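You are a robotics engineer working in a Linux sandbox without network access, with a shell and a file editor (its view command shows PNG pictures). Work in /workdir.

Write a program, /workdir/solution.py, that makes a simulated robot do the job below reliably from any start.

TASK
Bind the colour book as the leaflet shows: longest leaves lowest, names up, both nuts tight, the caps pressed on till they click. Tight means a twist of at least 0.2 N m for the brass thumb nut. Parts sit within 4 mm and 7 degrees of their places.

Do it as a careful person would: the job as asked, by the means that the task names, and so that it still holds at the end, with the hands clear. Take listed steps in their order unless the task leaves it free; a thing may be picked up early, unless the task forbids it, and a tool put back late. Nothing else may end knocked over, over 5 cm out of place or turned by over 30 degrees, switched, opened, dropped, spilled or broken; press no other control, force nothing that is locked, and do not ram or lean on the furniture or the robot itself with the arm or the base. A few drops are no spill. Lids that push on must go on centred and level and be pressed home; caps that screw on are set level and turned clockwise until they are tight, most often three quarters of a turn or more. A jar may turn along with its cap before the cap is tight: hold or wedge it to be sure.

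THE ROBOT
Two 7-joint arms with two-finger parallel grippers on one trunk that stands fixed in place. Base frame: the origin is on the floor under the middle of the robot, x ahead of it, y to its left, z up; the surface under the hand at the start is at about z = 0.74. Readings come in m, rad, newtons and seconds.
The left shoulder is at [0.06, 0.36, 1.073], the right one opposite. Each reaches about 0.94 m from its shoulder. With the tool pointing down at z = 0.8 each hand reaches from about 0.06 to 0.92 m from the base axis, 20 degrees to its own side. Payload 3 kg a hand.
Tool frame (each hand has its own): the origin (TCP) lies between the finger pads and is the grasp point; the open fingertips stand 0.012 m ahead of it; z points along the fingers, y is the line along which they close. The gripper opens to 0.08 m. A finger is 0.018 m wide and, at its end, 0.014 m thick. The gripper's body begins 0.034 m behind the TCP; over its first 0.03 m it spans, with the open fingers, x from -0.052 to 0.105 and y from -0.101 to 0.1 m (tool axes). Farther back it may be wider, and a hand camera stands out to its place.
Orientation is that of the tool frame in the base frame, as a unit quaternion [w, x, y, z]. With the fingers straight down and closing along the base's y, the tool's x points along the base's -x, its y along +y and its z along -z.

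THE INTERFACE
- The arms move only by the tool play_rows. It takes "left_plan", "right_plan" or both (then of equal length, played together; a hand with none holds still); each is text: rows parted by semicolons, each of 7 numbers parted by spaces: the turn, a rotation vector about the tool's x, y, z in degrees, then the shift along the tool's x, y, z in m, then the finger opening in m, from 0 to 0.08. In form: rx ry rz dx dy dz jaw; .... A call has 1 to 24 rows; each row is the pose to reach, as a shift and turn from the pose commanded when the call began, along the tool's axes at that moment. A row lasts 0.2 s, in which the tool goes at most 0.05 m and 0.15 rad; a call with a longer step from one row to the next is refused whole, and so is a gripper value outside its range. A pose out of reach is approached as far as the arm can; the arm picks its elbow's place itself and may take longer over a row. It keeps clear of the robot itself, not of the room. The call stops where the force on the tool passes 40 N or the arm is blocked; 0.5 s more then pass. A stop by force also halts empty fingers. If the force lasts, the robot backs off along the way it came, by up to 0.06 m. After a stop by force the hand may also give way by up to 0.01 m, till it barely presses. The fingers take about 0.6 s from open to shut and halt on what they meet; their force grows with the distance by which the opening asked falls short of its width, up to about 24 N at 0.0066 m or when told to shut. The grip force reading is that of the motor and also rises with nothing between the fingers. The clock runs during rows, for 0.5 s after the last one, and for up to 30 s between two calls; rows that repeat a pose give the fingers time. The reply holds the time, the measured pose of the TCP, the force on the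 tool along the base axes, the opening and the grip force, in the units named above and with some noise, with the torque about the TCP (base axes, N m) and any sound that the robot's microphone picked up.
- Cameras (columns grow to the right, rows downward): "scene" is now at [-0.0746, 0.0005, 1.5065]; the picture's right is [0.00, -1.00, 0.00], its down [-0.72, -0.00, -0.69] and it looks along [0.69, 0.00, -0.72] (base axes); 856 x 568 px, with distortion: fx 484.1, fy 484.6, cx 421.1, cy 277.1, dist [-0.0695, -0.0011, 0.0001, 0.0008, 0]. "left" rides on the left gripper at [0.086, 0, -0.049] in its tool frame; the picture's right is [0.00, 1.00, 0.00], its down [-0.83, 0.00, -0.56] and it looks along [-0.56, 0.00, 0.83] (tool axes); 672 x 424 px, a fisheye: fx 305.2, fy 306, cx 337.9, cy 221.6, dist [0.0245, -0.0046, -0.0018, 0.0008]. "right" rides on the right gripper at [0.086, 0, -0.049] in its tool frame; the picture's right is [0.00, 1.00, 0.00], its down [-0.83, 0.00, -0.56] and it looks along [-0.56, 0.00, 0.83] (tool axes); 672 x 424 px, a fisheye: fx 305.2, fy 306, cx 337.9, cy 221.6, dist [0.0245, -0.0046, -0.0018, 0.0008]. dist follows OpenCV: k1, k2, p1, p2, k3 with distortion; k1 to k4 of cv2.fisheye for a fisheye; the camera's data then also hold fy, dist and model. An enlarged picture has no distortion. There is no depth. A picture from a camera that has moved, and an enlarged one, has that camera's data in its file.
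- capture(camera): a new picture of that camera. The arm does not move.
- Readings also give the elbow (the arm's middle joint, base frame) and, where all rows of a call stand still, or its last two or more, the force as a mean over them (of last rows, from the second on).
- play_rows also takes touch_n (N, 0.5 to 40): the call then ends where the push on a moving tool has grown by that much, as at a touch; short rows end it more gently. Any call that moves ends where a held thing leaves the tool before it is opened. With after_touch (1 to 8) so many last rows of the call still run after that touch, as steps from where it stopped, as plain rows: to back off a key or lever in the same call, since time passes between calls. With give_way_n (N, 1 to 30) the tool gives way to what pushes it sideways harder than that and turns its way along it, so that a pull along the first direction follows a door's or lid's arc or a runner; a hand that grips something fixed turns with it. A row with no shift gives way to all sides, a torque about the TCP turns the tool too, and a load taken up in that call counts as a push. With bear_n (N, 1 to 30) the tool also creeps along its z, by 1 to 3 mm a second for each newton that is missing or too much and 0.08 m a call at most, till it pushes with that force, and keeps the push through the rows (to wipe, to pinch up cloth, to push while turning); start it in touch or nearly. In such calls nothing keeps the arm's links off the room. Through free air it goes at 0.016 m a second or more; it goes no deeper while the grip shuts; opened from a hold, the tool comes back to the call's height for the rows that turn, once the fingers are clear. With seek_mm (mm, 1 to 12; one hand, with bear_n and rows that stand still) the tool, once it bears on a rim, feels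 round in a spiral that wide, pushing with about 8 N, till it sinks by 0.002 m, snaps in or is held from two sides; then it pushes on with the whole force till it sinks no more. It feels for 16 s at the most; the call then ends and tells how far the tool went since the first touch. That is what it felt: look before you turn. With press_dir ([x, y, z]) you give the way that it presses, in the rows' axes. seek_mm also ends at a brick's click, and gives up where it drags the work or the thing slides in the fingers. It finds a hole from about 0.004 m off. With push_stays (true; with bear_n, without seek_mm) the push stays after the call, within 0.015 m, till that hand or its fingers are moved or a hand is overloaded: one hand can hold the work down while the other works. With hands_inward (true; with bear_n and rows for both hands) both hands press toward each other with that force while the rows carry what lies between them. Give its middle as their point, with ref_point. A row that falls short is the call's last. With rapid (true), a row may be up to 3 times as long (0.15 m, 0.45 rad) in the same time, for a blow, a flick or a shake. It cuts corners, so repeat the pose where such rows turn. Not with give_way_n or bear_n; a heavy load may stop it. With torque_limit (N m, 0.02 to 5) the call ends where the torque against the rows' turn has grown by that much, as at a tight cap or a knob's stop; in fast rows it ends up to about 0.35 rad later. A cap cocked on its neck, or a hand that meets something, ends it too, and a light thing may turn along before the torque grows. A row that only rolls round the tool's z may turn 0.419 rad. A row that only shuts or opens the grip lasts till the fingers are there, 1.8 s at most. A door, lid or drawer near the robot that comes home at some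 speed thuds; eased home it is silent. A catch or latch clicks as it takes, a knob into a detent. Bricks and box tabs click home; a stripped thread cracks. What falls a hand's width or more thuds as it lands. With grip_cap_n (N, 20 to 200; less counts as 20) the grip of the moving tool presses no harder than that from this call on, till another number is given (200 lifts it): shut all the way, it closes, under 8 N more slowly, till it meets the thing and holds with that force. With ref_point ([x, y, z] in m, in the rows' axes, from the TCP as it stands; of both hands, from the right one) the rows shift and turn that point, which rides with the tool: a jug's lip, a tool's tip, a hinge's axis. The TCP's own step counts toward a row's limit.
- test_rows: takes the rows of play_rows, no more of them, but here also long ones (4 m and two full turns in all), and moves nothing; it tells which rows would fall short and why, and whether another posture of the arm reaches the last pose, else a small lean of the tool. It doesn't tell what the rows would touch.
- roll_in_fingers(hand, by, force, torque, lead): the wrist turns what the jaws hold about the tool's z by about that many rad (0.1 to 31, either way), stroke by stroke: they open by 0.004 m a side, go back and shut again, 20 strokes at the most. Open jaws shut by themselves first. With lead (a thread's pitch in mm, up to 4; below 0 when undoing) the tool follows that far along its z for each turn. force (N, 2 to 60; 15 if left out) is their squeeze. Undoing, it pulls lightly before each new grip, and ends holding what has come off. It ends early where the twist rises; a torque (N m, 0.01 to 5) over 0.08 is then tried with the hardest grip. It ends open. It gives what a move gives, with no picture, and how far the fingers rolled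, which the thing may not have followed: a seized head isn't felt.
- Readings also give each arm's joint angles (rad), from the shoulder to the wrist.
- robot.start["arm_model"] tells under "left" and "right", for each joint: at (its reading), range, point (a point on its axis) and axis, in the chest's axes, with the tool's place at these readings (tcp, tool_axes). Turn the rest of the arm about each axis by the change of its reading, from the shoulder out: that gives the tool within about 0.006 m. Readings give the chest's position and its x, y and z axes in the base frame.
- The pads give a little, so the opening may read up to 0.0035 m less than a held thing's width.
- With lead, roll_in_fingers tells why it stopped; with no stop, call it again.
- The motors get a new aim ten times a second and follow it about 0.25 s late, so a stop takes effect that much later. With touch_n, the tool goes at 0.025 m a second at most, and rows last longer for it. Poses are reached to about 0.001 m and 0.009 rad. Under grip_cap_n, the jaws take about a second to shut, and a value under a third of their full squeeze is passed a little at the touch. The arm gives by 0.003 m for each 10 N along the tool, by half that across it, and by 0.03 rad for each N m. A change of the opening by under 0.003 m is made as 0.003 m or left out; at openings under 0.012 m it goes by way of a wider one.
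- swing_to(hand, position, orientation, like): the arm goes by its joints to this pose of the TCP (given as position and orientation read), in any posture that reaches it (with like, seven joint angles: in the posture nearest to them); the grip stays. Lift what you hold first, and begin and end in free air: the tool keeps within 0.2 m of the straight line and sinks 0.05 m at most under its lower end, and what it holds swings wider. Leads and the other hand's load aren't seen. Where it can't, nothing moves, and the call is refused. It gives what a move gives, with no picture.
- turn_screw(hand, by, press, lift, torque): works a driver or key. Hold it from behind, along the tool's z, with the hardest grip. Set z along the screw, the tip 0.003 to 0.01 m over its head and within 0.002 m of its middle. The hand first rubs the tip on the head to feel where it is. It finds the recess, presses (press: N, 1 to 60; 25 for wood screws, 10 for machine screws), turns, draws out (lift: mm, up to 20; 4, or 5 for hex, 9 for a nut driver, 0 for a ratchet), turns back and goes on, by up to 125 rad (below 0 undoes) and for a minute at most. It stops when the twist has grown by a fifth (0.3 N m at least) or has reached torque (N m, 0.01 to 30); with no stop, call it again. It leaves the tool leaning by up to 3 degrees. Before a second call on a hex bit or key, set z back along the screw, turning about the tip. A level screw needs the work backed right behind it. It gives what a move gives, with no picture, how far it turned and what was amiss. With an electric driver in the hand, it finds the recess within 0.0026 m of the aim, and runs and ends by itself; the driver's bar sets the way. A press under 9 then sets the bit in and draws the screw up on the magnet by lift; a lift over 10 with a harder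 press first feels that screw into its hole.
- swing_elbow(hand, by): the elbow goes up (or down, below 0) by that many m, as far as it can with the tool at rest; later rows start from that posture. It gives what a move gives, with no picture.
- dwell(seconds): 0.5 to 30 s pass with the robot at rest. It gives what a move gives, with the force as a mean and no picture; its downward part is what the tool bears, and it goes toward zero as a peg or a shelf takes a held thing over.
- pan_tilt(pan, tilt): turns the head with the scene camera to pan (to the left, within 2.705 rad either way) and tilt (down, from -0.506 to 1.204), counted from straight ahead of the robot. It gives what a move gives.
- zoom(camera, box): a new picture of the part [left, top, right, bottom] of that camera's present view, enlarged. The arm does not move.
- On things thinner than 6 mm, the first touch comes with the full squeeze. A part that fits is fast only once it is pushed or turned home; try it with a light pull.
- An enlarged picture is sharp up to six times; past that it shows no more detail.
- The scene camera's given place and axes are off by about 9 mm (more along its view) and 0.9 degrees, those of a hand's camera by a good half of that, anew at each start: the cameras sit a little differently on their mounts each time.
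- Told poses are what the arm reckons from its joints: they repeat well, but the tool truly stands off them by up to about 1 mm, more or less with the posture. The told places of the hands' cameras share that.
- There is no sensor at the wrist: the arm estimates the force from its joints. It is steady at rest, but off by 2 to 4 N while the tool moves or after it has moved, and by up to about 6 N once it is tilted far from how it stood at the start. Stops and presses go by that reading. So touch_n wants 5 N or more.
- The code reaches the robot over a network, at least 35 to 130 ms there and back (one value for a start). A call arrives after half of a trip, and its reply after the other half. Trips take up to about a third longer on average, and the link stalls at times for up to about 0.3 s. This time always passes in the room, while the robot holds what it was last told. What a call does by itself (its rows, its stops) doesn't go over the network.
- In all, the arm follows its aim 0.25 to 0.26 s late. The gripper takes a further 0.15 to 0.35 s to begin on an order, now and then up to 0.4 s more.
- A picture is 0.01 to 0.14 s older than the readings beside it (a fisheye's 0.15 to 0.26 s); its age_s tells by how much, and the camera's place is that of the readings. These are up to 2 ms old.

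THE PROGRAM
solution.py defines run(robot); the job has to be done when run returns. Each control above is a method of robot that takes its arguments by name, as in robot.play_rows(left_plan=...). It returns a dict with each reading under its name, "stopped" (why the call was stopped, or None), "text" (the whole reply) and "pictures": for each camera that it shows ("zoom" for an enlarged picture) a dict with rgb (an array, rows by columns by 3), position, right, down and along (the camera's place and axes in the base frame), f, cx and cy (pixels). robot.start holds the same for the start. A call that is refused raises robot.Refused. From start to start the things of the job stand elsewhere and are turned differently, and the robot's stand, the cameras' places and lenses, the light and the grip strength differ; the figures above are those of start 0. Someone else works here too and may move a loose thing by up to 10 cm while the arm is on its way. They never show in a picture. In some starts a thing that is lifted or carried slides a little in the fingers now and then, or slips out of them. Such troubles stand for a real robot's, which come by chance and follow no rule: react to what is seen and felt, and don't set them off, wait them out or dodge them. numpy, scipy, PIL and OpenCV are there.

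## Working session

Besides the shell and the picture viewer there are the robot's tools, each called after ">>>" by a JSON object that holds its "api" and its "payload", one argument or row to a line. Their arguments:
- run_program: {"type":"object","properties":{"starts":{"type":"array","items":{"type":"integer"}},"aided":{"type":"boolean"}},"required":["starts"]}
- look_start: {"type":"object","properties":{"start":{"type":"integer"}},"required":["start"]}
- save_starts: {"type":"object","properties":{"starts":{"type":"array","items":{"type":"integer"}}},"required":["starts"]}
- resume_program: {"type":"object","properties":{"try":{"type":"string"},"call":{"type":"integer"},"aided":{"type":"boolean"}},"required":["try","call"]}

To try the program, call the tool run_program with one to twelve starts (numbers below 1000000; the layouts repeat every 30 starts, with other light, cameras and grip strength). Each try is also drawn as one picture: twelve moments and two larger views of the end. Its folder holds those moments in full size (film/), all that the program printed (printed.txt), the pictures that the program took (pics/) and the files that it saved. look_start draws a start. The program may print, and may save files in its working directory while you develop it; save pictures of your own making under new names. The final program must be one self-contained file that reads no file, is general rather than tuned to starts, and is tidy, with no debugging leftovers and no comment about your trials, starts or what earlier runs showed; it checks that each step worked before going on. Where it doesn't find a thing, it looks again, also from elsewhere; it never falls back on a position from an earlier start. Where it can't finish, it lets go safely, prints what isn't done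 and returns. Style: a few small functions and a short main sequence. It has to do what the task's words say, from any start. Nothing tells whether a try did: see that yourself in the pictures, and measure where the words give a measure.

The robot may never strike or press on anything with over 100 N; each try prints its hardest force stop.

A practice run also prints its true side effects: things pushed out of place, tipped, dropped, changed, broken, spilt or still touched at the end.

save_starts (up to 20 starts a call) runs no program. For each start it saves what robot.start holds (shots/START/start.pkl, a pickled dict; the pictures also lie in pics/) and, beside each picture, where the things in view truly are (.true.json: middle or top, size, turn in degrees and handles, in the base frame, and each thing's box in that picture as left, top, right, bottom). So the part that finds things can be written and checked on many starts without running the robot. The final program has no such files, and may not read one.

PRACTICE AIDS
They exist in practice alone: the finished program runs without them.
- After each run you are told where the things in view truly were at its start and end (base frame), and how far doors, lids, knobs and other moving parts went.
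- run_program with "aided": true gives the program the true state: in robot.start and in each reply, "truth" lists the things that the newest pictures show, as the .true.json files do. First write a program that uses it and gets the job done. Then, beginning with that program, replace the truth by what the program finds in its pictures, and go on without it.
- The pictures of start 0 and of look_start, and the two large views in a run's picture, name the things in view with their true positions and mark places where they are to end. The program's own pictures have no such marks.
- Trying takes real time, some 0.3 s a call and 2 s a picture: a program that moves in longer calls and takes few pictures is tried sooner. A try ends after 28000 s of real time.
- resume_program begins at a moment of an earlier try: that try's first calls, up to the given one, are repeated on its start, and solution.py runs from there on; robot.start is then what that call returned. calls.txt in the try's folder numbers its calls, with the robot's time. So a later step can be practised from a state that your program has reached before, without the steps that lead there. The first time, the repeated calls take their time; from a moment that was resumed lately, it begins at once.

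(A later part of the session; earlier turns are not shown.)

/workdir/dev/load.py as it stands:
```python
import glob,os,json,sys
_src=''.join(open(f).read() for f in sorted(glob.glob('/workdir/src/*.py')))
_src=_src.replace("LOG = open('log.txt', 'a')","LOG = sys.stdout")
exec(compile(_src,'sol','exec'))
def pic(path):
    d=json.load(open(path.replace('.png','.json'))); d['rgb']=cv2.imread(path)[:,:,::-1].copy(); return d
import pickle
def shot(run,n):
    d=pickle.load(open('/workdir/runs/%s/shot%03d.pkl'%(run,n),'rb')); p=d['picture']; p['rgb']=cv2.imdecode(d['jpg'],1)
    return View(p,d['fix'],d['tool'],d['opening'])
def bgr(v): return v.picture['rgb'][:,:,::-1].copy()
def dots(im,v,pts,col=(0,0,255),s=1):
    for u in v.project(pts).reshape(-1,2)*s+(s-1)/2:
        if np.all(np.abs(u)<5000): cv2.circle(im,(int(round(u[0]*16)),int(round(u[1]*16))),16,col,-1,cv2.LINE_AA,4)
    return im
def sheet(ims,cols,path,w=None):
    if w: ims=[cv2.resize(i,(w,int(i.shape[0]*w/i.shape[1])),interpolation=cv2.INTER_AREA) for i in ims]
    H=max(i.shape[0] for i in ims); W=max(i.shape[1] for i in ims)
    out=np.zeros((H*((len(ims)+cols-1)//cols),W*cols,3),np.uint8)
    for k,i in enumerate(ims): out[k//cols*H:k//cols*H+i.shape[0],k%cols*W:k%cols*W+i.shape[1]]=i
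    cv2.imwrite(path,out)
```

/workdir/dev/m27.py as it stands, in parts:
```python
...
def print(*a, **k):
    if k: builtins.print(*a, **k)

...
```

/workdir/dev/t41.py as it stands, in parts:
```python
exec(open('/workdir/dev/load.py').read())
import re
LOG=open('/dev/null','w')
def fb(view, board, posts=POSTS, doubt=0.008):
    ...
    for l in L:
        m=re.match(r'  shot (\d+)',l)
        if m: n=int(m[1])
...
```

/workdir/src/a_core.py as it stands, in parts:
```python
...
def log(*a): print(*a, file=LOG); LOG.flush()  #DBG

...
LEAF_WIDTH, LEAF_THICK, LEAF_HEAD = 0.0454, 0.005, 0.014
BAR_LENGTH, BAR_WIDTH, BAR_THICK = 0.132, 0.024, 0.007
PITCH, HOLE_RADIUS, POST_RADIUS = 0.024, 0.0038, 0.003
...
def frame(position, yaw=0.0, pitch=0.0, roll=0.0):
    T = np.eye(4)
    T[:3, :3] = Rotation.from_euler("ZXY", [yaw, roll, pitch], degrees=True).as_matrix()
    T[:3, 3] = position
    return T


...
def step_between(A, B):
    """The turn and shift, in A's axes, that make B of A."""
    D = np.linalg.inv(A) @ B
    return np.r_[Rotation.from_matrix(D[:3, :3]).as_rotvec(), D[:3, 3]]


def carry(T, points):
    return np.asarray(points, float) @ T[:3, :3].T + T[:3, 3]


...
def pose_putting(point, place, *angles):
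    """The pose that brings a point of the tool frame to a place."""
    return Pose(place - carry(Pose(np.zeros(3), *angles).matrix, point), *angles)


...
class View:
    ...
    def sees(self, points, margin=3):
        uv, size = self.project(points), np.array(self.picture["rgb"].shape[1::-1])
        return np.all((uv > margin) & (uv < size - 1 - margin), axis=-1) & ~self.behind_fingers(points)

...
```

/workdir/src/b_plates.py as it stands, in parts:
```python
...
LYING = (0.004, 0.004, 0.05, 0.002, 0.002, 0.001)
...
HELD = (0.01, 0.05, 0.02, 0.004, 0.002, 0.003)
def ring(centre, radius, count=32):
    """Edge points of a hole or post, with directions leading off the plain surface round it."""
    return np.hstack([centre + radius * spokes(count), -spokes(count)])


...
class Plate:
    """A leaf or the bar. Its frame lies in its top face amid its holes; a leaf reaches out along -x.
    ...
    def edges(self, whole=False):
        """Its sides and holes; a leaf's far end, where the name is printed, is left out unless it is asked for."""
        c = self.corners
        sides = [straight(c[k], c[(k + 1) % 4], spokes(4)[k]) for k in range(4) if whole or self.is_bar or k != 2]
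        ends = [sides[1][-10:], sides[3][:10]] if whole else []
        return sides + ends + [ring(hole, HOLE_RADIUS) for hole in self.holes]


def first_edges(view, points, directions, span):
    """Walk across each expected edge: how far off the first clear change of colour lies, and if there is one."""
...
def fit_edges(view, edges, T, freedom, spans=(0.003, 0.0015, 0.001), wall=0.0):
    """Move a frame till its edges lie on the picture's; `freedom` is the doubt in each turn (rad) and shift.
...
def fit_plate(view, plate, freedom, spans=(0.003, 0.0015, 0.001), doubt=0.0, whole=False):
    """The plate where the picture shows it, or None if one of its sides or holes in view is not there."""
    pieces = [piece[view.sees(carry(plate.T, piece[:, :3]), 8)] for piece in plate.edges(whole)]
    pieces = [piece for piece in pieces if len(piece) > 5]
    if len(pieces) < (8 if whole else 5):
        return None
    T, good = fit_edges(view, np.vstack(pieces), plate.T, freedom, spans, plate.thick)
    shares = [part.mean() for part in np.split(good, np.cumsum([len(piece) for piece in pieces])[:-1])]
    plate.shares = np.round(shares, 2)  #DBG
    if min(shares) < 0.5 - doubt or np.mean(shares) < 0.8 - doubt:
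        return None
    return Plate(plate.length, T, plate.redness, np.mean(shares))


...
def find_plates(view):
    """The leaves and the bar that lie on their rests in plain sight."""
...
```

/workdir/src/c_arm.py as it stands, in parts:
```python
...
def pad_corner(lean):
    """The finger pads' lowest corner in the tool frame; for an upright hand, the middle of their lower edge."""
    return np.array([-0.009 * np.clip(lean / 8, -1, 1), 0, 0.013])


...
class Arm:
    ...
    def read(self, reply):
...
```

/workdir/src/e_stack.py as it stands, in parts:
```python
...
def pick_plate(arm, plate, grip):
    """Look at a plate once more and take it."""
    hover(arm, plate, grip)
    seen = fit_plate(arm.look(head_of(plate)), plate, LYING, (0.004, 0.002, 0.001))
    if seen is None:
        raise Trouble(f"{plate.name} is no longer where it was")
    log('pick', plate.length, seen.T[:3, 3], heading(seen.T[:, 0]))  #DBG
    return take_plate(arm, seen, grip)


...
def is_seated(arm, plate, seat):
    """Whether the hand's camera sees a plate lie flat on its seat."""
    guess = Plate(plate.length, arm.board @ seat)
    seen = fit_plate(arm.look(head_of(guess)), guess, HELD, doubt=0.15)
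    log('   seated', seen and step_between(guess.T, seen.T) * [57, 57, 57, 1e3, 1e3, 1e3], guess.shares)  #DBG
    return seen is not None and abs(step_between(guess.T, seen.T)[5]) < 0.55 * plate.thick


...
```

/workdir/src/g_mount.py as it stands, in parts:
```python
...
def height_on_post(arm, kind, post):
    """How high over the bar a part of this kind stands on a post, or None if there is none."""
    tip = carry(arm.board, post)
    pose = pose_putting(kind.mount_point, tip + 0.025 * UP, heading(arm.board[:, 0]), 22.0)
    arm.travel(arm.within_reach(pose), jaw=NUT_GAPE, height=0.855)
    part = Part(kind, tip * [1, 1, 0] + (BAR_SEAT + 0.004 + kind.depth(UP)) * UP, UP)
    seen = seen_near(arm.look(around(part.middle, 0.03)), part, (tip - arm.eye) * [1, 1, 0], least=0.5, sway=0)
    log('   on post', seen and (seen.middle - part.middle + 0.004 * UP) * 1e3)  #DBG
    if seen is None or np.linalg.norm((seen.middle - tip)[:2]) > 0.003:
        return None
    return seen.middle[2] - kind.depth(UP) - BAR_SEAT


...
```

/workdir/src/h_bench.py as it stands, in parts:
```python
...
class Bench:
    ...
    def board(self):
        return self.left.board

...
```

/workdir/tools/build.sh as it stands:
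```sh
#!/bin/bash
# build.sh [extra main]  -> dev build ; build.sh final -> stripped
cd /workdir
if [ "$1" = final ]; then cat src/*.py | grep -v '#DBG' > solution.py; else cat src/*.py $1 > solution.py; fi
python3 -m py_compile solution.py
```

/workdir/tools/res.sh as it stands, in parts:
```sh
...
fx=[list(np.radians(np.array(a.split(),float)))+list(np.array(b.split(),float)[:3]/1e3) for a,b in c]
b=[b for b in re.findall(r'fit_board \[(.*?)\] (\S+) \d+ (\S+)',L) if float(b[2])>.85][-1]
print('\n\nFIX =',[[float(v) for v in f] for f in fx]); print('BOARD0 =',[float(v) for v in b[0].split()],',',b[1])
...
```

View /tmp/s.png

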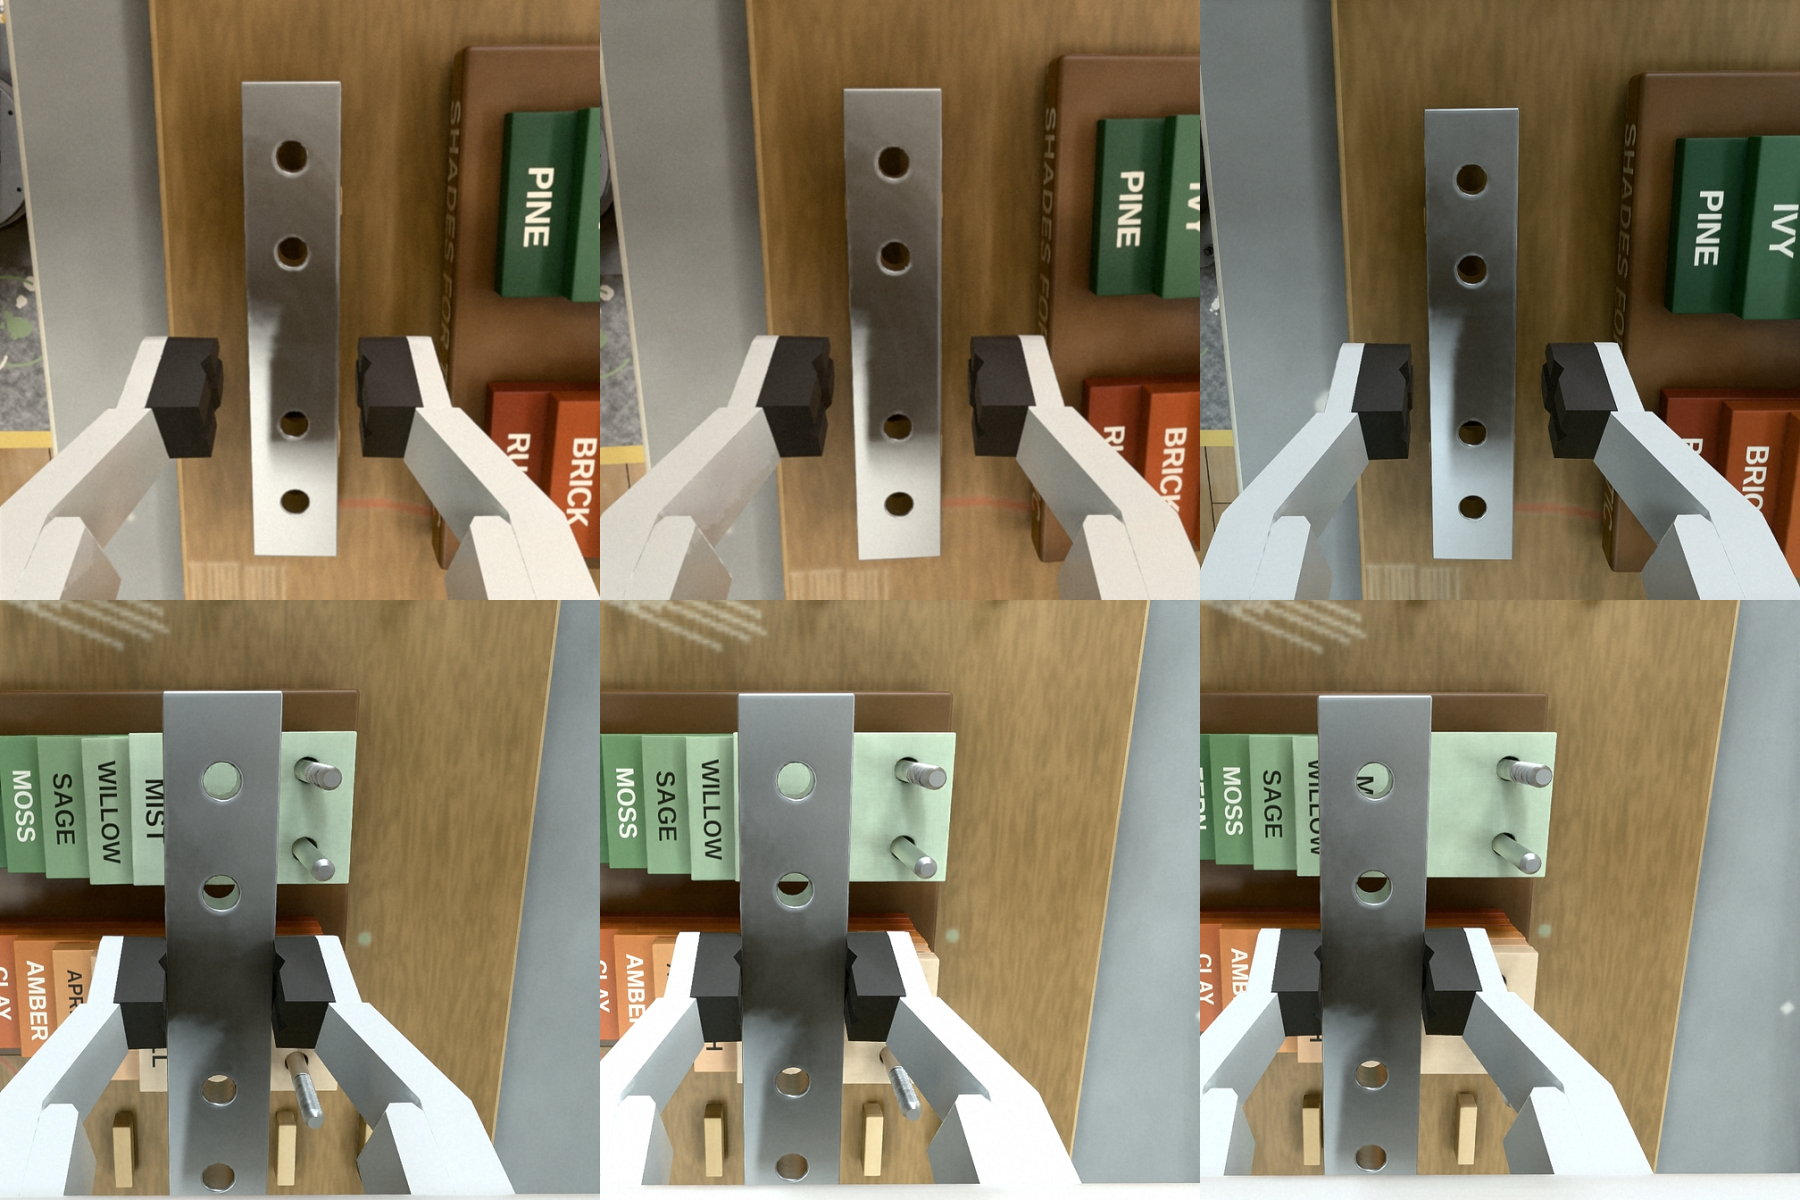

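```bash
cd /workdir; cat > dev/t42.py <<'E'
exec(open('/workdir/dev/load.py').read())
import re
LOG=open('/dev/null','w')
cases=[]
for run in sorted(glob.glob('/workdir/runs/06[12]*')+glob.glob('/workdir/runs/053*')+['/workdir/runs/059_start2']):
    run=os.path.basename(run); L=open(f'/workdir/runs/{run}/log.txt',errors='replace').read()
    m=re.search(r'\n   132 \[(.*?)\] (\S+)',L); T=frame([float(v) for v in m[1].split()],float(m[2]))
    seg=L[L.index('PLATE the bar'):]
    n=int(re.search(r'  shot (\d+)',seg)[1]); cases.append((run,n,T))
for run,n,T in cases:
    v=shot(run,n); p=Plate(BAR_LENGTH,T)
    r=fit_plate(v,p,LYING,(0.004,0.002,0.001)); sh=p.shares
    pieces=[pc[v.sees(carry(T,pc[:,:3]),8)] for pc in p.edges()]
    T2,good=fit_edges(v,np.vstack(pieces),T,LYING,(0.004,0.002,0.001),p.thick)
    offs=[]
    for h in p.holes:
        e=ring(h,HOLE_RADIUS); o,f=first_edges(v,carry(T2,e[:,:3]),e[:,3:]@T2[:3,:3].T,0.0015); offs.append(np.round(np.percentile(o[f]*1e3,[15,50,85]),2))
    print(run,n,r is not None,sh,T2[:3,3],*offs)
E
python3 dev/t42.py; for r in runs/06[12]* runs/053*; do echo $r; sed -n '/PLATE the bar/,/^MOUNT/p' $r/log.txt | grep -a -E "in hand|seated" | head -4 | cut -c1-140; done
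```

```text
053_start0 79 True [1. 1. 1. 1. 1. 1. 1. 1.] [0.588  0.022  0.7618] [-0.26 -0.12  0.04] [-0.2  -0.11 -0.05] [-0.33 -0.16 -0.02] [-0.36 -0.16  0.  ]
053_start5 91 True [0.98 1.   0.92 1.   1.   1.   0.91 1.  ] [0.5882 0.0205 0.7628] [-0.45 -0.25 -0.04] [-0.32 -0.25 -0.14] [-0.53 -0.31 -0.08] [-0.47 -0.23  0.06]
059_start2 93 True [1. 1. 1. 1. 1. 1. 1. 1.] [0.6386 0.0715 0.7627] [-0.36 -0.18 -0.02] [-0.27 -0.15 -0.09] [-0.35 -0.2  -0.04] [-0.39 -0.18  0.04]
061_start18 79 True [1.   1.   0.86 1.   1.   1.   1.   0.97] [0.5866 0.1208 0.7621] [-0.51 -0.32 -0.04] [-0.36 -0.23 -0.11] [-0.49 -0.3  -0.15] [-0.51 -0.26  0.03]
061_start2 79 True [1. 1. 1. 1. 1. 1. 1. 1.] [0.6385 0.0716 0.7622] [-0.38 -0.21 -0.01] [-0.28 -0.15 -0.08] [-0.38 -0.22 -0.03] [-0.39 -0.17  0.03]
062_start37 79 True [0.85 1.   0.95 1.   1.   0.97 0.88 0.69] [ 0.5893 -0.0314  0.7623] [-0.31 -0.19  0.01] [-0.19 -0.05  0.  ] [-1.18 -1.   -0.37] [-0.75 -0.35  0.16]
062_start40 79 False [0.48 1.   0.95 1.   1.   0.69 0.38 0.53] [ 0.5886 -0.0304  0.7632] [-0.34 -0.17  0.03] [-0.97 -0.08  0.02] [-0.99 -0.75 -0.45] [-0.93 -0.6  -0.15]
062_start41 79 True [1.   1.   0.95 1.   1.   1.   1.   1.  ] [0.5882 0.0201 0.7624] [-0.31 -0.15  0.  ] [-0.28 -0.19 -0.08] [-0.39 -0.19 -0.01] [-0.37 -0.14  0.06]
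062_start43 79 True [1. 1. 1. 1. 1. 1. 1. 1.] [0.5876 0.0202 0.763 ] [-0.25 -0.13  0.09] [-0.14 -0.04  0.03] [-0.23 -0.07  0.05] [-0.28 -0.05  0.08]
runs/061_start18
   in hand [ 0.1667 -1.7926 -0.0197 -0.4663  0.3247 -0.0361] [0.97 0.89 1.   0.62 0.81 0.59 0.78]
   in hand [-0.0337 -1.0579  0.0411  0.0164 -0.2553 -0.2567] [0.97 1.   1.   0.88 0.78 0.56]
   seated [ 0.4869 -1.2555  0.0455 -0.4611 -0.1405 -2.7775] [1.   0.83 1.   1.   0.88 0.88 0.75 0.91]
runs/061_start2
   in hand [ 0.5286 -0.6271 -0.2504  0.5989  0.1386  0.5917] [0.75 0.97 1.   0.72 0.72 0.75]
   in hand [ 0.0543 -0.6693  0.1683 -0.304   0.069  -0.3869] [1.   0.8  1.   0.91 0.84 0.81]
   seated [ 0.4596  0.6155 -0.0937 -0.3588 -0.0724 -3.3228] [1.   1.   1.   1.   0.84 0.88 0.72 0.84]
runs/062_start37
   in hand None [0.83 1.   0.91 0.78 0.28 0.38]
   in hand None [0.89 1.   1.   0.72 0.16 0.62]
   in hand None [0.86 1.   0.96 0.72 0.34 0.56]
   seated None [0.73 0.   0.14 0.   0.41 0.34 0.44 0.41]
runs/062_start40
   seated None [0.68 0.   0.06 0.   0.5  0.38 0.22 0.44]
   seated None [0.73 0.   0.12 0.   0.41 0.22 0.5  0.38]
   seated None [0.7  0.   0.08 0.   0.41 0.25 0.44 0.38]
   seated None [0.68 0.   0.06 0.   0.31 0.47 0.41 0.53]
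runs/062_start41
   in hand [-0.0029  1.5621  0.2813 -0.2415  0.144  -0.0873] [0.94 0.9  1.   0.41 0.81 0.62 1.  ]
   in hand [ 0.3082  0.8289 -0.0141  0.074  -0.0487 -0.0579] [0.92 1.   1.   0.72 0.69 0.88]
   seated [ 0.2888  0.5659 -0.2703  0.2983 -0.097  -3.0665] [0.82 0.83 1.   1.   0.72 0.88 0.84 0.81]
runs/062_start43
   in hand [ 0.4592  0.7553  0.2062 -0.7941  0.0016  0.2026] [1.   0.8  1.   0.62 0.78 0.72]
   in hand [ 0.0435  0.8155  0.0265 -0.0214 -0.3377 -0.1184] [1.   1.   1.   0.78 0.78 1.  ]
   seated [ 0.244  -0.0303 -0.4706 -0.0192 -0.4907 -2.4197] [0.97 0.83 1.   1.   0.81 0.94 0.81 0.84]
runs/053_start0
   in hand [ 0.2114 -0.2261  0.0758 -0.1151  0.1356  0.7106] [0.94 0.74 1.   0.62 0.44 0.69]
   in hand [ 0.1501 -0.366  -0.1486  0.2937 -0.0891 -0.3106] [0.89 1.   1.   0.72 0.81 1.  ]
   seated [ 0.2014 -0.0073  0.1394 -0.1665 -0.9061 -2.3664] [0.97 0.83 1.   1.   0.78 0.66 0.84 0.91]
runs/053_start5
   in hand [ 0.4673 -1.2222 -0.2909 -0.0566 -0.14    0.3098] [0.91 0.84 1.   0.75 0.84 0.56]
   in hand [ 0.0892 -1.1332  0.2243  0.1622  0.156  -0.0491] [1.   1.   1.   0.81 0.72 0.69]
   seated [ 0.4803 -1.1829  0.2595 -0.3618  0.0607 -2.7588] [0.98 0.75 1.   1.   0.84 0.84 0.75 0.81]
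```

```bash
cd /workdir; cat > dev/t43.py <<'E'
exec(open('/workdir/dev/load.py').read())
import re
LOG=open('/dev/null','w')
_edges=Plate.edges
def mk(R):
    def edges(self,whole=False):
        e=_edges(self,whole); return e[:-4]+[ring(h,R) for h in self.holes]
    return edges
for run in sorted(glob.glob('/workdir/runs/06[12]*')+glob.glob('/workdir/runs/053*')):
    run=os.path.basename(run); L=open(f'/workdir/runs/{run}/log.txt',errors='replace').read()
    m=re.search(r'\n   132 \[(.*?)\] (\S+)',L); T0=frame([float(v) for v in m[1].split()],float(m[2]))
    seg=L[L.index('PLATE the bar'):]; seg=seg[:seg.index('MOUNT')] if 'MOUNT' in seg else seg[:3000]
    g=re.search(r'grip (\w+) \[.*?\] (\d+) (\d+)',seg); out=1 if g[1]=='left' else -1; lean=int(g[2])
    held=np.linalg.inv(pose_putting(pad_corner(lean),[0,0,-.01],-90*out,lean).matrix)
    items=[(int(re.search(r'  shot (\d+)',seg)[1]),'pick')]+[(int(a),b) for a,b in re.findall(r'  shot (\d+)\n   (in hand|seated) ',seg)]
    b=re.findall(r'fit_board \[(.*?)\] (\S+)',seg); board=frame([float(v) for v in b[-1][0].split()],float(b[-1][1])) if b else None
    for n,kind in items[:7]:
        v=shot(run,n); row=[]
        for R in (0.0038,0.0041,0.0043):
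            Plate.edges=mk(R)
            T={'pick':T0,'in hand':v.tool@held,'seated':None if board is None else board@frame([0,0,.042])}[kind]
            if T is None: continue
            p=Plate(BAR_LENGTH,T)
            r=fit_plate(v,p,LYING if kind=='pick' else HELD,(0.005,0.003,0.0015,0.001),doubt=0.6)
            row.append('%.2f/%.2f %s'%(min(p.shares),np.mean(p.shares),(step_between(T,r.T)[3:]*1e3).round(1) if r else None))
        print(run,n,kind,' | '.join(row))
E
python3 dev/t43.py
```

```text
053_start0 79 pick 1.00/1.00 [ 0.2  2.3 -1.1] | 1.00/1.00 [ 0.2  2.4 -1.1] | 1.00/1.00 [ 0.2  2.6 -1.2]
053_start0 80 in hand 0.00/0.63 [-0.1  0.   1.1] | 0.33/0.77 [-0.   0.   0.9] | 0.44/0.87 [-0.1  0.   0.9]
053_start0 81 in hand 0.72/0.89 [ 0.2 -0.1  0.8] | 0.00/0.80 [0.1 0.  0.9] | 0.00/0.84 [0.  0.1 1. ]
053_start0 82 seated 0.66/0.86 [-0.2 -0.9 -2.3] | 0.66/0.88 [-0.2 -0.7 -2.1] | 0.50/0.82 [-0.2 -0.4 -2.3]
053_start5 91 pick 0.91/0.98 [-0.7  1.2  0. ] | 0.94/0.98 [-0.7  1.2  0.1] | 0.92/0.99 [-0.7  1.4  0. ]
053_start5 92 in hand 0.59/0.82 [ 0.  -0.2  0.9] | 0.50/0.85 [-0.1 -0.2  1. ] | 0.62/0.89 [-0.2 -0.1  1.1]
053_start5 93 in hand 0.62/0.86 [ 0.1 -0.1  0.6] | 0.56/0.87 [ 0.1 -0.   1. ] | 0.59/0.92 [0.  0.1 1.1]
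053_start5 94 seated 0.72/0.85 [-0.4  0.1 -2.7] | 0.42/0.85 [-0.4  0.2 -2.2] | 0.33/0.86 [-0.5  0.3 -2. ]
061_start18 79 pick 0.94/0.98 [-1.5 -0.9 -1.1] | 0.91/0.99 [-1.5 -0.9 -1. ] | 0.92/0.99 [-1.5 -0.8 -1. ]
061_start18 80 in hand 0.50/0.78 [-0.5  0.9 -0.5] | 0.67/0.84 [-0.5  0.8 -0.2] | 0.56/0.88 [-0.7  0.9 -0. ]
061_start18 81 in hand 0.62/0.91 [-0.4  0.6 -0.8] | 0.72/0.92 [-0.4  0.6 -0.6] | 0.84/0.97 [-0.5  0.7 -0.4]
061_start18 82 seated 0.75/0.91 [-0.5 -0.1 -2.8] | 0.75/0.89 [-0.5 -0.  -2.4] | 0.58/0.89 [-0.6  0.1 -2.1]
061_start2 79 pick 1.00/1.00 [-0.1  0.9 -0.6] | 1.00/1.00 [-0.1  1.  -0.6] | 1.00/1.00 [-0.1  1.2 -0.7]
061_start2 80 in hand 0.59/0.78 [ 0.6 -0.5  0.3] | 0.66/0.87 [ 0.5 -0.5  0.4] | 0.78/0.91 [ 0.3 -0.4  0.3]
061_start2 81 in hand 0.78/0.90 [ 0.2 -0.4 -0.1] | 0.88/0.96 [ 0.2 -0.3  0.2] | 0.90/0.98 [ 0.1 -0.2  0.3]
061_start2 82 seated 0.66/0.90 [-0.4 -0.1 -3.4] | 0.72/0.91 [-0.4  0.1 -3.1] | 0.72/0.89 [-0.3  0.3 -3. ]
062_start37 79 pick 0.69/0.92 [ 1.1 -1.  -0.3] | 0.59/0.88 [ 1.1 -1.1 -0.2] | 0.89/0.96 [ 1.1 -1.1 -0.1]
062_start37 80 in hand 0.25/0.70 [1.3 0.1 0.7] | 0.78/0.86 [1.4 0.1 0.9] | 0.83/0.94 [1.4 0.  0.9]
062_start37 81 in hand 0.22/0.74 [1. 0. 1.] | 0.69/0.88 [ 1.1 -0.   1. ] | 0.83/0.95 [ 1.1 -0.   1.1]
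062_start37 82 in hand 0.44/0.75 [1.3 0.3 0.4] | 0.81/0.90 [1.4 0.2 0.5] | 0.84/0.93 [1.3 0.2 0.6]
062_start37 84 seated 0.00/0.28 [ 0.8 -1.5  5.2] | 0.00/0.29 [ 0.9 -0.8  5.6] | 0.00/0.28 [ 0.9 -0.5  4.6]
062_start37 88 in hand 0.41/0.74 [ 1.5 -0.3  0.5] | 0.66/0.88 [ 1.5 -0.2  0.6] | 0.86/0.95 [ 1.5 -0.2  0.7]
062_start37 89 in hand 0.31/0.75 [ 1.5 -0.2  0.8] | 0.78/0.91 [ 1.6 -0.2  0.9] | 0.81/0.96 [ 1.6 -0.2  0.9]
062_start40 79 pick 0.44/0.80 [1.3 0.4 0.1] | 0.59/0.88 [1.3 0.3 0.3] | 0.56/0.90 [1.3 0.3 0.4]
062_start40 81 seated 0.00/0.32 [1.6 1.6 6.4] | 0.00/0.29 [1.5 1.5 6.6] | 0.00/0.33 [1.5 0.1 4. ]
062_start41 79 pick 0.95/0.99 [-0.3  1.  -0.6] | 0.95/0.99 [-0.3  1.1 -0.6] | 0.95/0.99 [-0.3  1.3 -0.7]
062_start41 80 in hand 0.34/0.84 [-0.2 -0.2  0.7] | 0.66/0.83 [-0.2 -0.2  0.9] | 0.72/0.90 [-0.2 -0.1  1.1]
062_start41 81 in hand 0.69/0.86 [-0.2 -0.3  0.6] | 0.53/0.85 [-0.1 -0.2  0.8] | 0.76/0.94 [-0.1 -0.1  1. ]
062_start41 82 seated 0.67/0.83 [ 0.3 -0.1 -3. ] | 0.68/0.86 [ 0.3  0.  -2.5] | 0.71/0.86 [ 0.3  0.1 -2.2]
062_start43 79 pick 1.00/1.00 [0.3 1.6 0.1] | 1.00/1.00 [0.3 1.8 0. ] | 1.00/1.00 [ 0.3  2.  -0.2]
062_start43 80 in hand 0.62/0.84 [-0.7 -0.8  0.5] | 0.74/0.91 [-0.7 -0.7  0.8] | 0.74/0.95 [-0.7 -0.7  1. ]
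062_start43 81 in hand 0.77/0.89 [-0.8 -1.2  0.7] | 0.77/0.94 [-0.8 -1.   0.9] | 0.77/0.95 [-0.8 -0.9  1.1]
062_start43 82 seated 0.83/0.91 [-0.1 -0.5 -2.4] | 0.83/0.92 [-0.  -0.3 -2.2] | 0.67/0.87 [ 0.  -0.1 -2.3]
```

```bash
cd /workdir; python3 - <<'E'
import re,glob,numpy as np
for run in sorted(glob.glob('runs/06[12]*')+glob.glob('runs/053*')+glob.glob('runs/059*')):
    L=open(run+'/log.txt',errors='replace').read()
    out=[]
    for kind in ('in hand','seated'):
        S=[(a!='None',np.array(b.split(),float),a) for a,b in re.findall(r'   %s (None|\[.*?\]) \[(.*?)\]'%kind,L)]
        S=[s for s in S if len(s[1])==5]
        ok=[s for s in S if s[0]]
        z=[float(s[2].strip('[]').split()[5]) for s in ok]
        out.append('%s n%d none%d min %s mean %.2f z[%.1f %.1f]'%(kind,len(S),len(S)-len(ok),np.sort([s[1].min() for s in ok])[:3],min(s[1].mean() for s in ok),min(z),max(z)))
    fb=[float(x) for x in re.findall(r'fit_board .* 96 (\S+)',L)]
    print(run[5:],' | '.join(out),'| board2',np.sort(fb)[:3], 'calib',re.findall(r'calib (\d+) .* (0\.\d\d)',L),'board',re.findall(r'\nboard (\d\.\d\d)',L)[:3])
E
for r in runs/06[12]*; do echo "$r: $(grep -a -E '^(fit_part|   on post|   in hand|hold )' $r/log.txt | sed -n '/fit_part/,$p' | awk '/^fit_part/{if(p)printf("%s ",p); p=substr($2,1,1) $NF} /on post/{printf("P:%s ",p);p=""} /in hand/{printf("H:%s ",p);p=""}')"; done
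```

```text
053_start0 in hand n28 none0 min [0.86 0.9  0.91] mean 0.97 z[-0.6 0.7] | seated n14 none0 min [0.62 0.72 0.75] mean 0.87 z[-1.7 1.2] | board2 [0.78 0.84 0.93] calib [('78', '0.19'), ('62', '0.20')] board ['0.63']
053_start5 in hand n28 none0 min [0.92 0.94 0.95] mean 0.98 z[-2.8 1.9] | seated n15 none0 min [0.52 0.72 0.75] mean 0.78 z[-4.9 1.0] | board2 [0.8  0.92 0.93] calib [('76', '0.09'), ('64', '0.14')] board ['0.83']
059_start12 in hand n17 none0 min [0.73 0.86 0.92] mean 0.94 z[-0.4 1.3] | seated n11 none3 min [0.72 0.75 0.75] mean 0.87 z[-1.3 0.6] | board2 [0.98 0.98 0.98] calib [('78', '0.14'), ('54', '0.18')] board ['0.80', '0.36', '0.39']
059_start2 in hand n28 none0 min [0.83 0.95 0.95] mean 0.97 z[-1.2 0.6] | seated n16 none0 min [0.72 0.72 0.75] mean 0.87 z[-4.6 1.6] | board2 [0.82 0.93 0.94] calib [('74', '0.09'), ('60', '0.12')] board ['0.69']
061_start18 in hand n28 none0 min [0.75 0.87 0.89] mean 0.92 z[-0.7 0.9] | seated n14 none0 min [0.62 0.66 0.69] mean 0.83 z[-1.1 1.4] | board2 [0.85 0.86 0.88] calib [('56', '0.19'), ('54', '0.23')] board ['0.69']
061_start2 in hand n28 none0 min [0.86 0.87 0.89] mean 0.96 z[-0.8 0.5] | seated n14 none0 min [0.69 0.72 0.72] mean 0.89 z[-1.3 1.4] | board2 [0.82 0.84 0.84] calib [('76', '0.07'), ('56', '0.11')] board ['0.66']
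062_start37 in hand n28 none0 min [0.82 0.86 0.92] mean 0.96 z[-0.7 0.5] | seated n14 none0 min [0.69 0.69 0.72] mean 0.90 z[-1.3 1.1] | board2 [0.83 0.84 0.88] calib [('78', '0.18'), ('68', '0.09')] board ['0.77']
062_start40 in hand n28 none0 min [0.86 0.87 0.88] mean 0.96 z[-3.0 0.6] | seated n14 none0 min [0.69 0.72 0.72] mean 0.89 z[-1.4 1.2] | board2 [0.97 0.97 0.97] calib [('76', '0.20'), ('64', '0.19')] board ['0.78']
062_start41 in hand n28 none0 min [0.82 0.9  0.91] mean 0.96 z[-0.5 0.4] | seated n14 none0 min [0.72 0.75 0.78] mean 0.89 z[-1.5 1.2] | board2 [0.85 0.92 0.95] calib [('78', '0.15'), ('66', '0.15')] board ['0.74']
062_start43 in hand n28 none0 min [0.82 0.82 0.91] mean 0.94 z[-0.9 0.6] | seated n14 none0 min [0.78 0.81 0.81] mean 0.91 z[-1.6 1.3] | board2 [0.82 0.95 0.96] calib [('68', '0.11'), ('66', '0.14')] board ['0.77']
runs/061_start18: n0.77 n0.77 c0.74 c0.76 n0.76 H:n0.46 P:n0.76 P:n0.30 n0.77 c0.76 c0.73 n0.75 n0.76 n0.74 H:n0.48 P:n0.77 P:n0.77 P:n0.78 c0.76 P:c0.43 c0.76 c0.75 c0.80 H:c0.40 P:c0.79 c0.68 P:c0.43 c0.75 c0.19 P:c0.43 c0.75 c0.68 H:c0.50 P:c0.77 
runs/061_start2: n0.77 n0.73 c0.67 c0.72 n0.77 H:n0.45 P:n0.78 n0.73 n0.75 n0.77 H:n0.50 P:n0.78 P:n0.78 P:n0.77 c0.75 P:c0.38 c0.66 c0.69 c0.68 c0.72 c0.77 H:c0.39 P:c0.77 c0.75 c0.74 c0.78 P:c0.42 c0.72 c0.68 H:c0.45 P:c0.68 
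runs/062_start37: n0.76 n0.77 c0.67 c0.59 n0.80 H:n0.50 n0.80 H:n0.48 c0.75 H:c0.40 P:c0.76 c0.72 H:c0.42 P:c0.75 
runs/062_start40: 
runs/062_start41: n0.74 n0.75 c0.70 c0.72 n0.77 H:n0.42 n0.79 n0.76 n0.73 H:n0.48 c0.75 H:c0.41 P:c0.77 c0.78 H:c0.39 P:c0.78 
runs/062_start43: n0.78 n0.70 c0.64 c0.70 n0.76 H:n0.49 n0.79 n0.76 n0.79 H:n0.45 c0.73 H:c0.45 P:c0.75 c0.78 H:c0.41 P:c0.75 
```

```bash
cd /workdir; python3 - <<'E'
def sub(p,old,new):
    s=open(p).read(); assert old in s,(p,old); open(p,'w').write(s.replace(old,new))
sub('src/b_plates.py',"[ring(hole, HOLE_RADIUS) for hole in self.holes]","[ring(hole, HOLE_RADIUS + BAR_BEVEL * self.is_bar) for hole in self.holes]")
sub('src/a_core.py',"BAR_LENGTH, BAR_WIDTH, BAR_THICK = 0.132, 0.024, 0.007","BAR_LENGTH, BAR_WIDTH, BAR_THICK, BAR_BEVEL = 0.132, 0.024, 0.007, 0.0005")
sub('src/b_plates.py','''or None if one of its sides or holes in view is not there."""''','''or None if one of its sides or holes in view is not there.

    The bar mirrors what is round it, so one of its edges may be lost."""''')
sub('src/b_plates.py',"if min(shares) < 0.5 - doubt or","if sorted(shares)[plate.is_bar] < 0.5 - doubt or")
sub('src/e_stack.py',"plate, LYING, (0.004, 0.002, 0.001))","plate, LYING, (0.004, 0.002, 0.001), doubt=0.15)")
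sub('src/e_stack.py',"    return seen is not None and abs(step_between(guess.T, seen.T)[5]) < 0.55 * plate.thick",
"    return seen is not None and -(0.007 if plate.is_bar else 0.003) < step_between(guess.T, seen.T)[5] < 0.003")
sub('src/e_stack.py','''sees a plate lie flat on its seat."""''','''sees a plate lie flat on its seat, and not just the leaf below it."""''')
sub('src/g_mount.py',"least=0.5, sway=0)","least=0.55, sway=0)")
E
cat > dev/t44.py <<'E'
exec(open('/workdir/dev/load.py').read())
import re
LOG=open('/dev/null','w')
for run in ('062_start40','062_start37','062_start41','062_start43','061_start2','061_start18','058_start1'):
    L=open(f'/workdir/runs/{run}/log.txt',errors='replace').read()
    out=[]
    for m in re.finditer(r'  shot (\d+)\n(?:.*\n)  shot (\d+)\nsurvey',L):
        for n in (int(m[1]),int(m[2])):
            ps=find_plates(shot(run,n)); out.append((n,len(ps),[(p.T[:3,3].round(3),p.fit.round(2)) for p in ps if p.is_bar]))
    print(run,out)
E
python3 dev/t44.py; tools/build.sh dev/m27.py
```

```text
062_start40 [(11, 11, [(array([ 0.587, -0.031,  0.763]), np.float64(0.91))]), (12, 9, [(array([ 0.588, -0.032,  0.763]), np.float64(1.0))]), (21, 7, []), (22, 6, [(array([ 0.588, -0.027,  0.763]), np.float64(1.0))])]
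062_start37 [(11, 12, [(array([ 0.588, -0.031,  0.763]), np.float64(0.98)), (array([ 0.844, -0.195,  0.764]), np.float64(0.83))]), (12, 7, [(array([ 0.588, -0.03 ,  0.763]), np.float64(1.0))]), (21, 7, [(array([ 0.588, -0.029,  0.763]), np.float64(0.99))]), (22, 5, [(array([ 0.589, -0.029,  0.763]), np.float64(1.0))])]
062_start41 [(11, 11, [(array([0.588, 0.019, 0.763]), np.float64(0.96)), (array([ 0.846, -0.145,  0.764]), np.float64(0.8))]), (12, 8, [(array([0.589, 0.018, 0.763]), np.float64(1.0))]), (21, 8, [(array([0.587, 0.023, 0.763]), np.float64(1.0))]), (22, 5, [(array([0.587, 0.023, 0.763]), np.float64(1.0))])]
062_start43 [(11, 11, [(array([0.587, 0.018, 0.763]), np.float64(0.94)), (array([ 0.845, -0.147,  0.763]), np.float64(0.81))]), (12, 9, [(array([0.587, 0.018, 0.763]), np.float64(1.0))]), (21, 8, [(array([0.589, 0.022, 0.763]), np.float64(0.93))]), (22, 6, [(array([0.589, 0.022, 0.763]), np.float64(1.0))])]
061_start2 [(11, 11, [(array([0.639, 0.07 , 0.763]), np.float64(1.0)), (array([ 0.896, -0.094,  0.763]), np.float64(0.81))]), (12, 7, [(array([0.639, 0.07 , 0.763]), np.float64(1.0))]), (21, 9, [(array([0.637, 0.073, 0.763]), np.float64(1.0))]), (22, 5, [(array([0.637, 0.073, 0.763]), np.float64(1.0))])]
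061_start18 [(11, 11, []), (12, 7, [(array([0.587, 0.119, 0.763]), np.float64(1.0))]), (21, 8, [(array([0.588, 0.122, 0.763]), np.float64(0.99))]), (22, 7, [(array([0.588, 0.123, 0.763]), np.float64(0.99))])]
058_start1 [(11, 13, [(array([ 0.588, -0.034,  0.763]), np.float64(1.0)), (array([ 0.847, -0.198,  0.764]), np.float64(0.84)), (array([0.466, 0.26 , 0.764]), np.float64(0.81))]), (12, 9, [(array([ 0.588, -0.035,  0.763]), np.float64(1.0))]), (21, 9, []), (22, 6, [(array([ 0.589, -0.026,  0.763]), np.float64(1.0))])]
```

```bash
cd /workdir; python3 - <<'E'
def sub(p,old,new):
    s=open(p).read(); assert old in s,(p,old); open(p,'w').write(s.replace(old,new))
sub('src/b_plates.py',"if sorted(shares)[plate.is_bar] < 0.5 - doubt or","if sorted(shares)[plate.is_bar and doubt > 0] < 0.5 - doubt or")
sub('src/b_plates.py',"The bar mirrors what is round it, so one of its edges may be lost.","With the benefit of the doubt less will do, and the bar, which mirrors what is round it, may have lost an edge.")
E
python3 dev/t44.py | sed -E 's/np.float64//g; s/array//g' | cut -c1-260; tools/build.sh dev/m27.py
```

```text
062_start40 [(11, 11, [(([ 0.587, -0.031,  0.763]), (0.91))]), (12, 9, [(([ 0.588, -0.032,  0.763]), (1.0))]), (21, 7, []), (22, 6, [(([ 0.588, -0.027,  0.763]), (1.0))])]
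062_start37 [(11, 11, [(([ 0.588, -0.031,  0.763]), (0.98))]), (12, 7, [(([ 0.588, -0.03 ,  0.763]), (1.0))]), (21, 7, [(([ 0.588, -0.029,  0.763]), (0.99))]), (22, 5, [(([ 0.589, -0.029,  0.763]), (1.0))])]
062_start41 [(11, 10, [(([0.588, 0.019, 0.763]), (0.96))]), (12, 8, [(([0.589, 0.018, 0.763]), (1.0))]), (21, 8, [(([0.587, 0.023, 0.763]), (1.0))]), (22, 5, [(([0.587, 0.023, 0.763]), (1.0))])]
062_start43 [(11, 10, [(([0.587, 0.018, 0.763]), (0.94))]), (12, 9, [(([0.587, 0.018, 0.763]), (1.0))]), (21, 8, [(([0.589, 0.022, 0.763]), (0.93))]), (22, 6, [(([0.589, 0.022, 0.763]), (1.0))])]
061_start2 [(11, 10, [(([0.639, 0.07 , 0.763]), (1.0))]), (12, 7, [(([0.639, 0.07 , 0.763]), (1.0))]), (21, 9, [(([0.637, 0.073, 0.763]), (1.0))]), (22, 5, [(([0.637, 0.073, 0.763]), (1.0))])]
061_start18 [(11, 11, []), (12, 7, [(([0.587, 0.119, 0.763]), (1.0))]), (21, 8, [(([0.588, 0.122, 0.763]), (0.99))]), (22, 7, [(([0.588, 0.123, 0.763]), (0.99))])]
058_start1 [(11, 12, [(([ 0.588, -0.034,  0.763]), (1.0)), (([0.466, 0.26 , 0.764]), (0.81))]), (12, 9, [(([ 0.588, -0.035,  0.763]), (1.0))]), (21, 9, []), (22, 6, [(([ 0.589, -0.026,  0.763]), (1.0))])]
```

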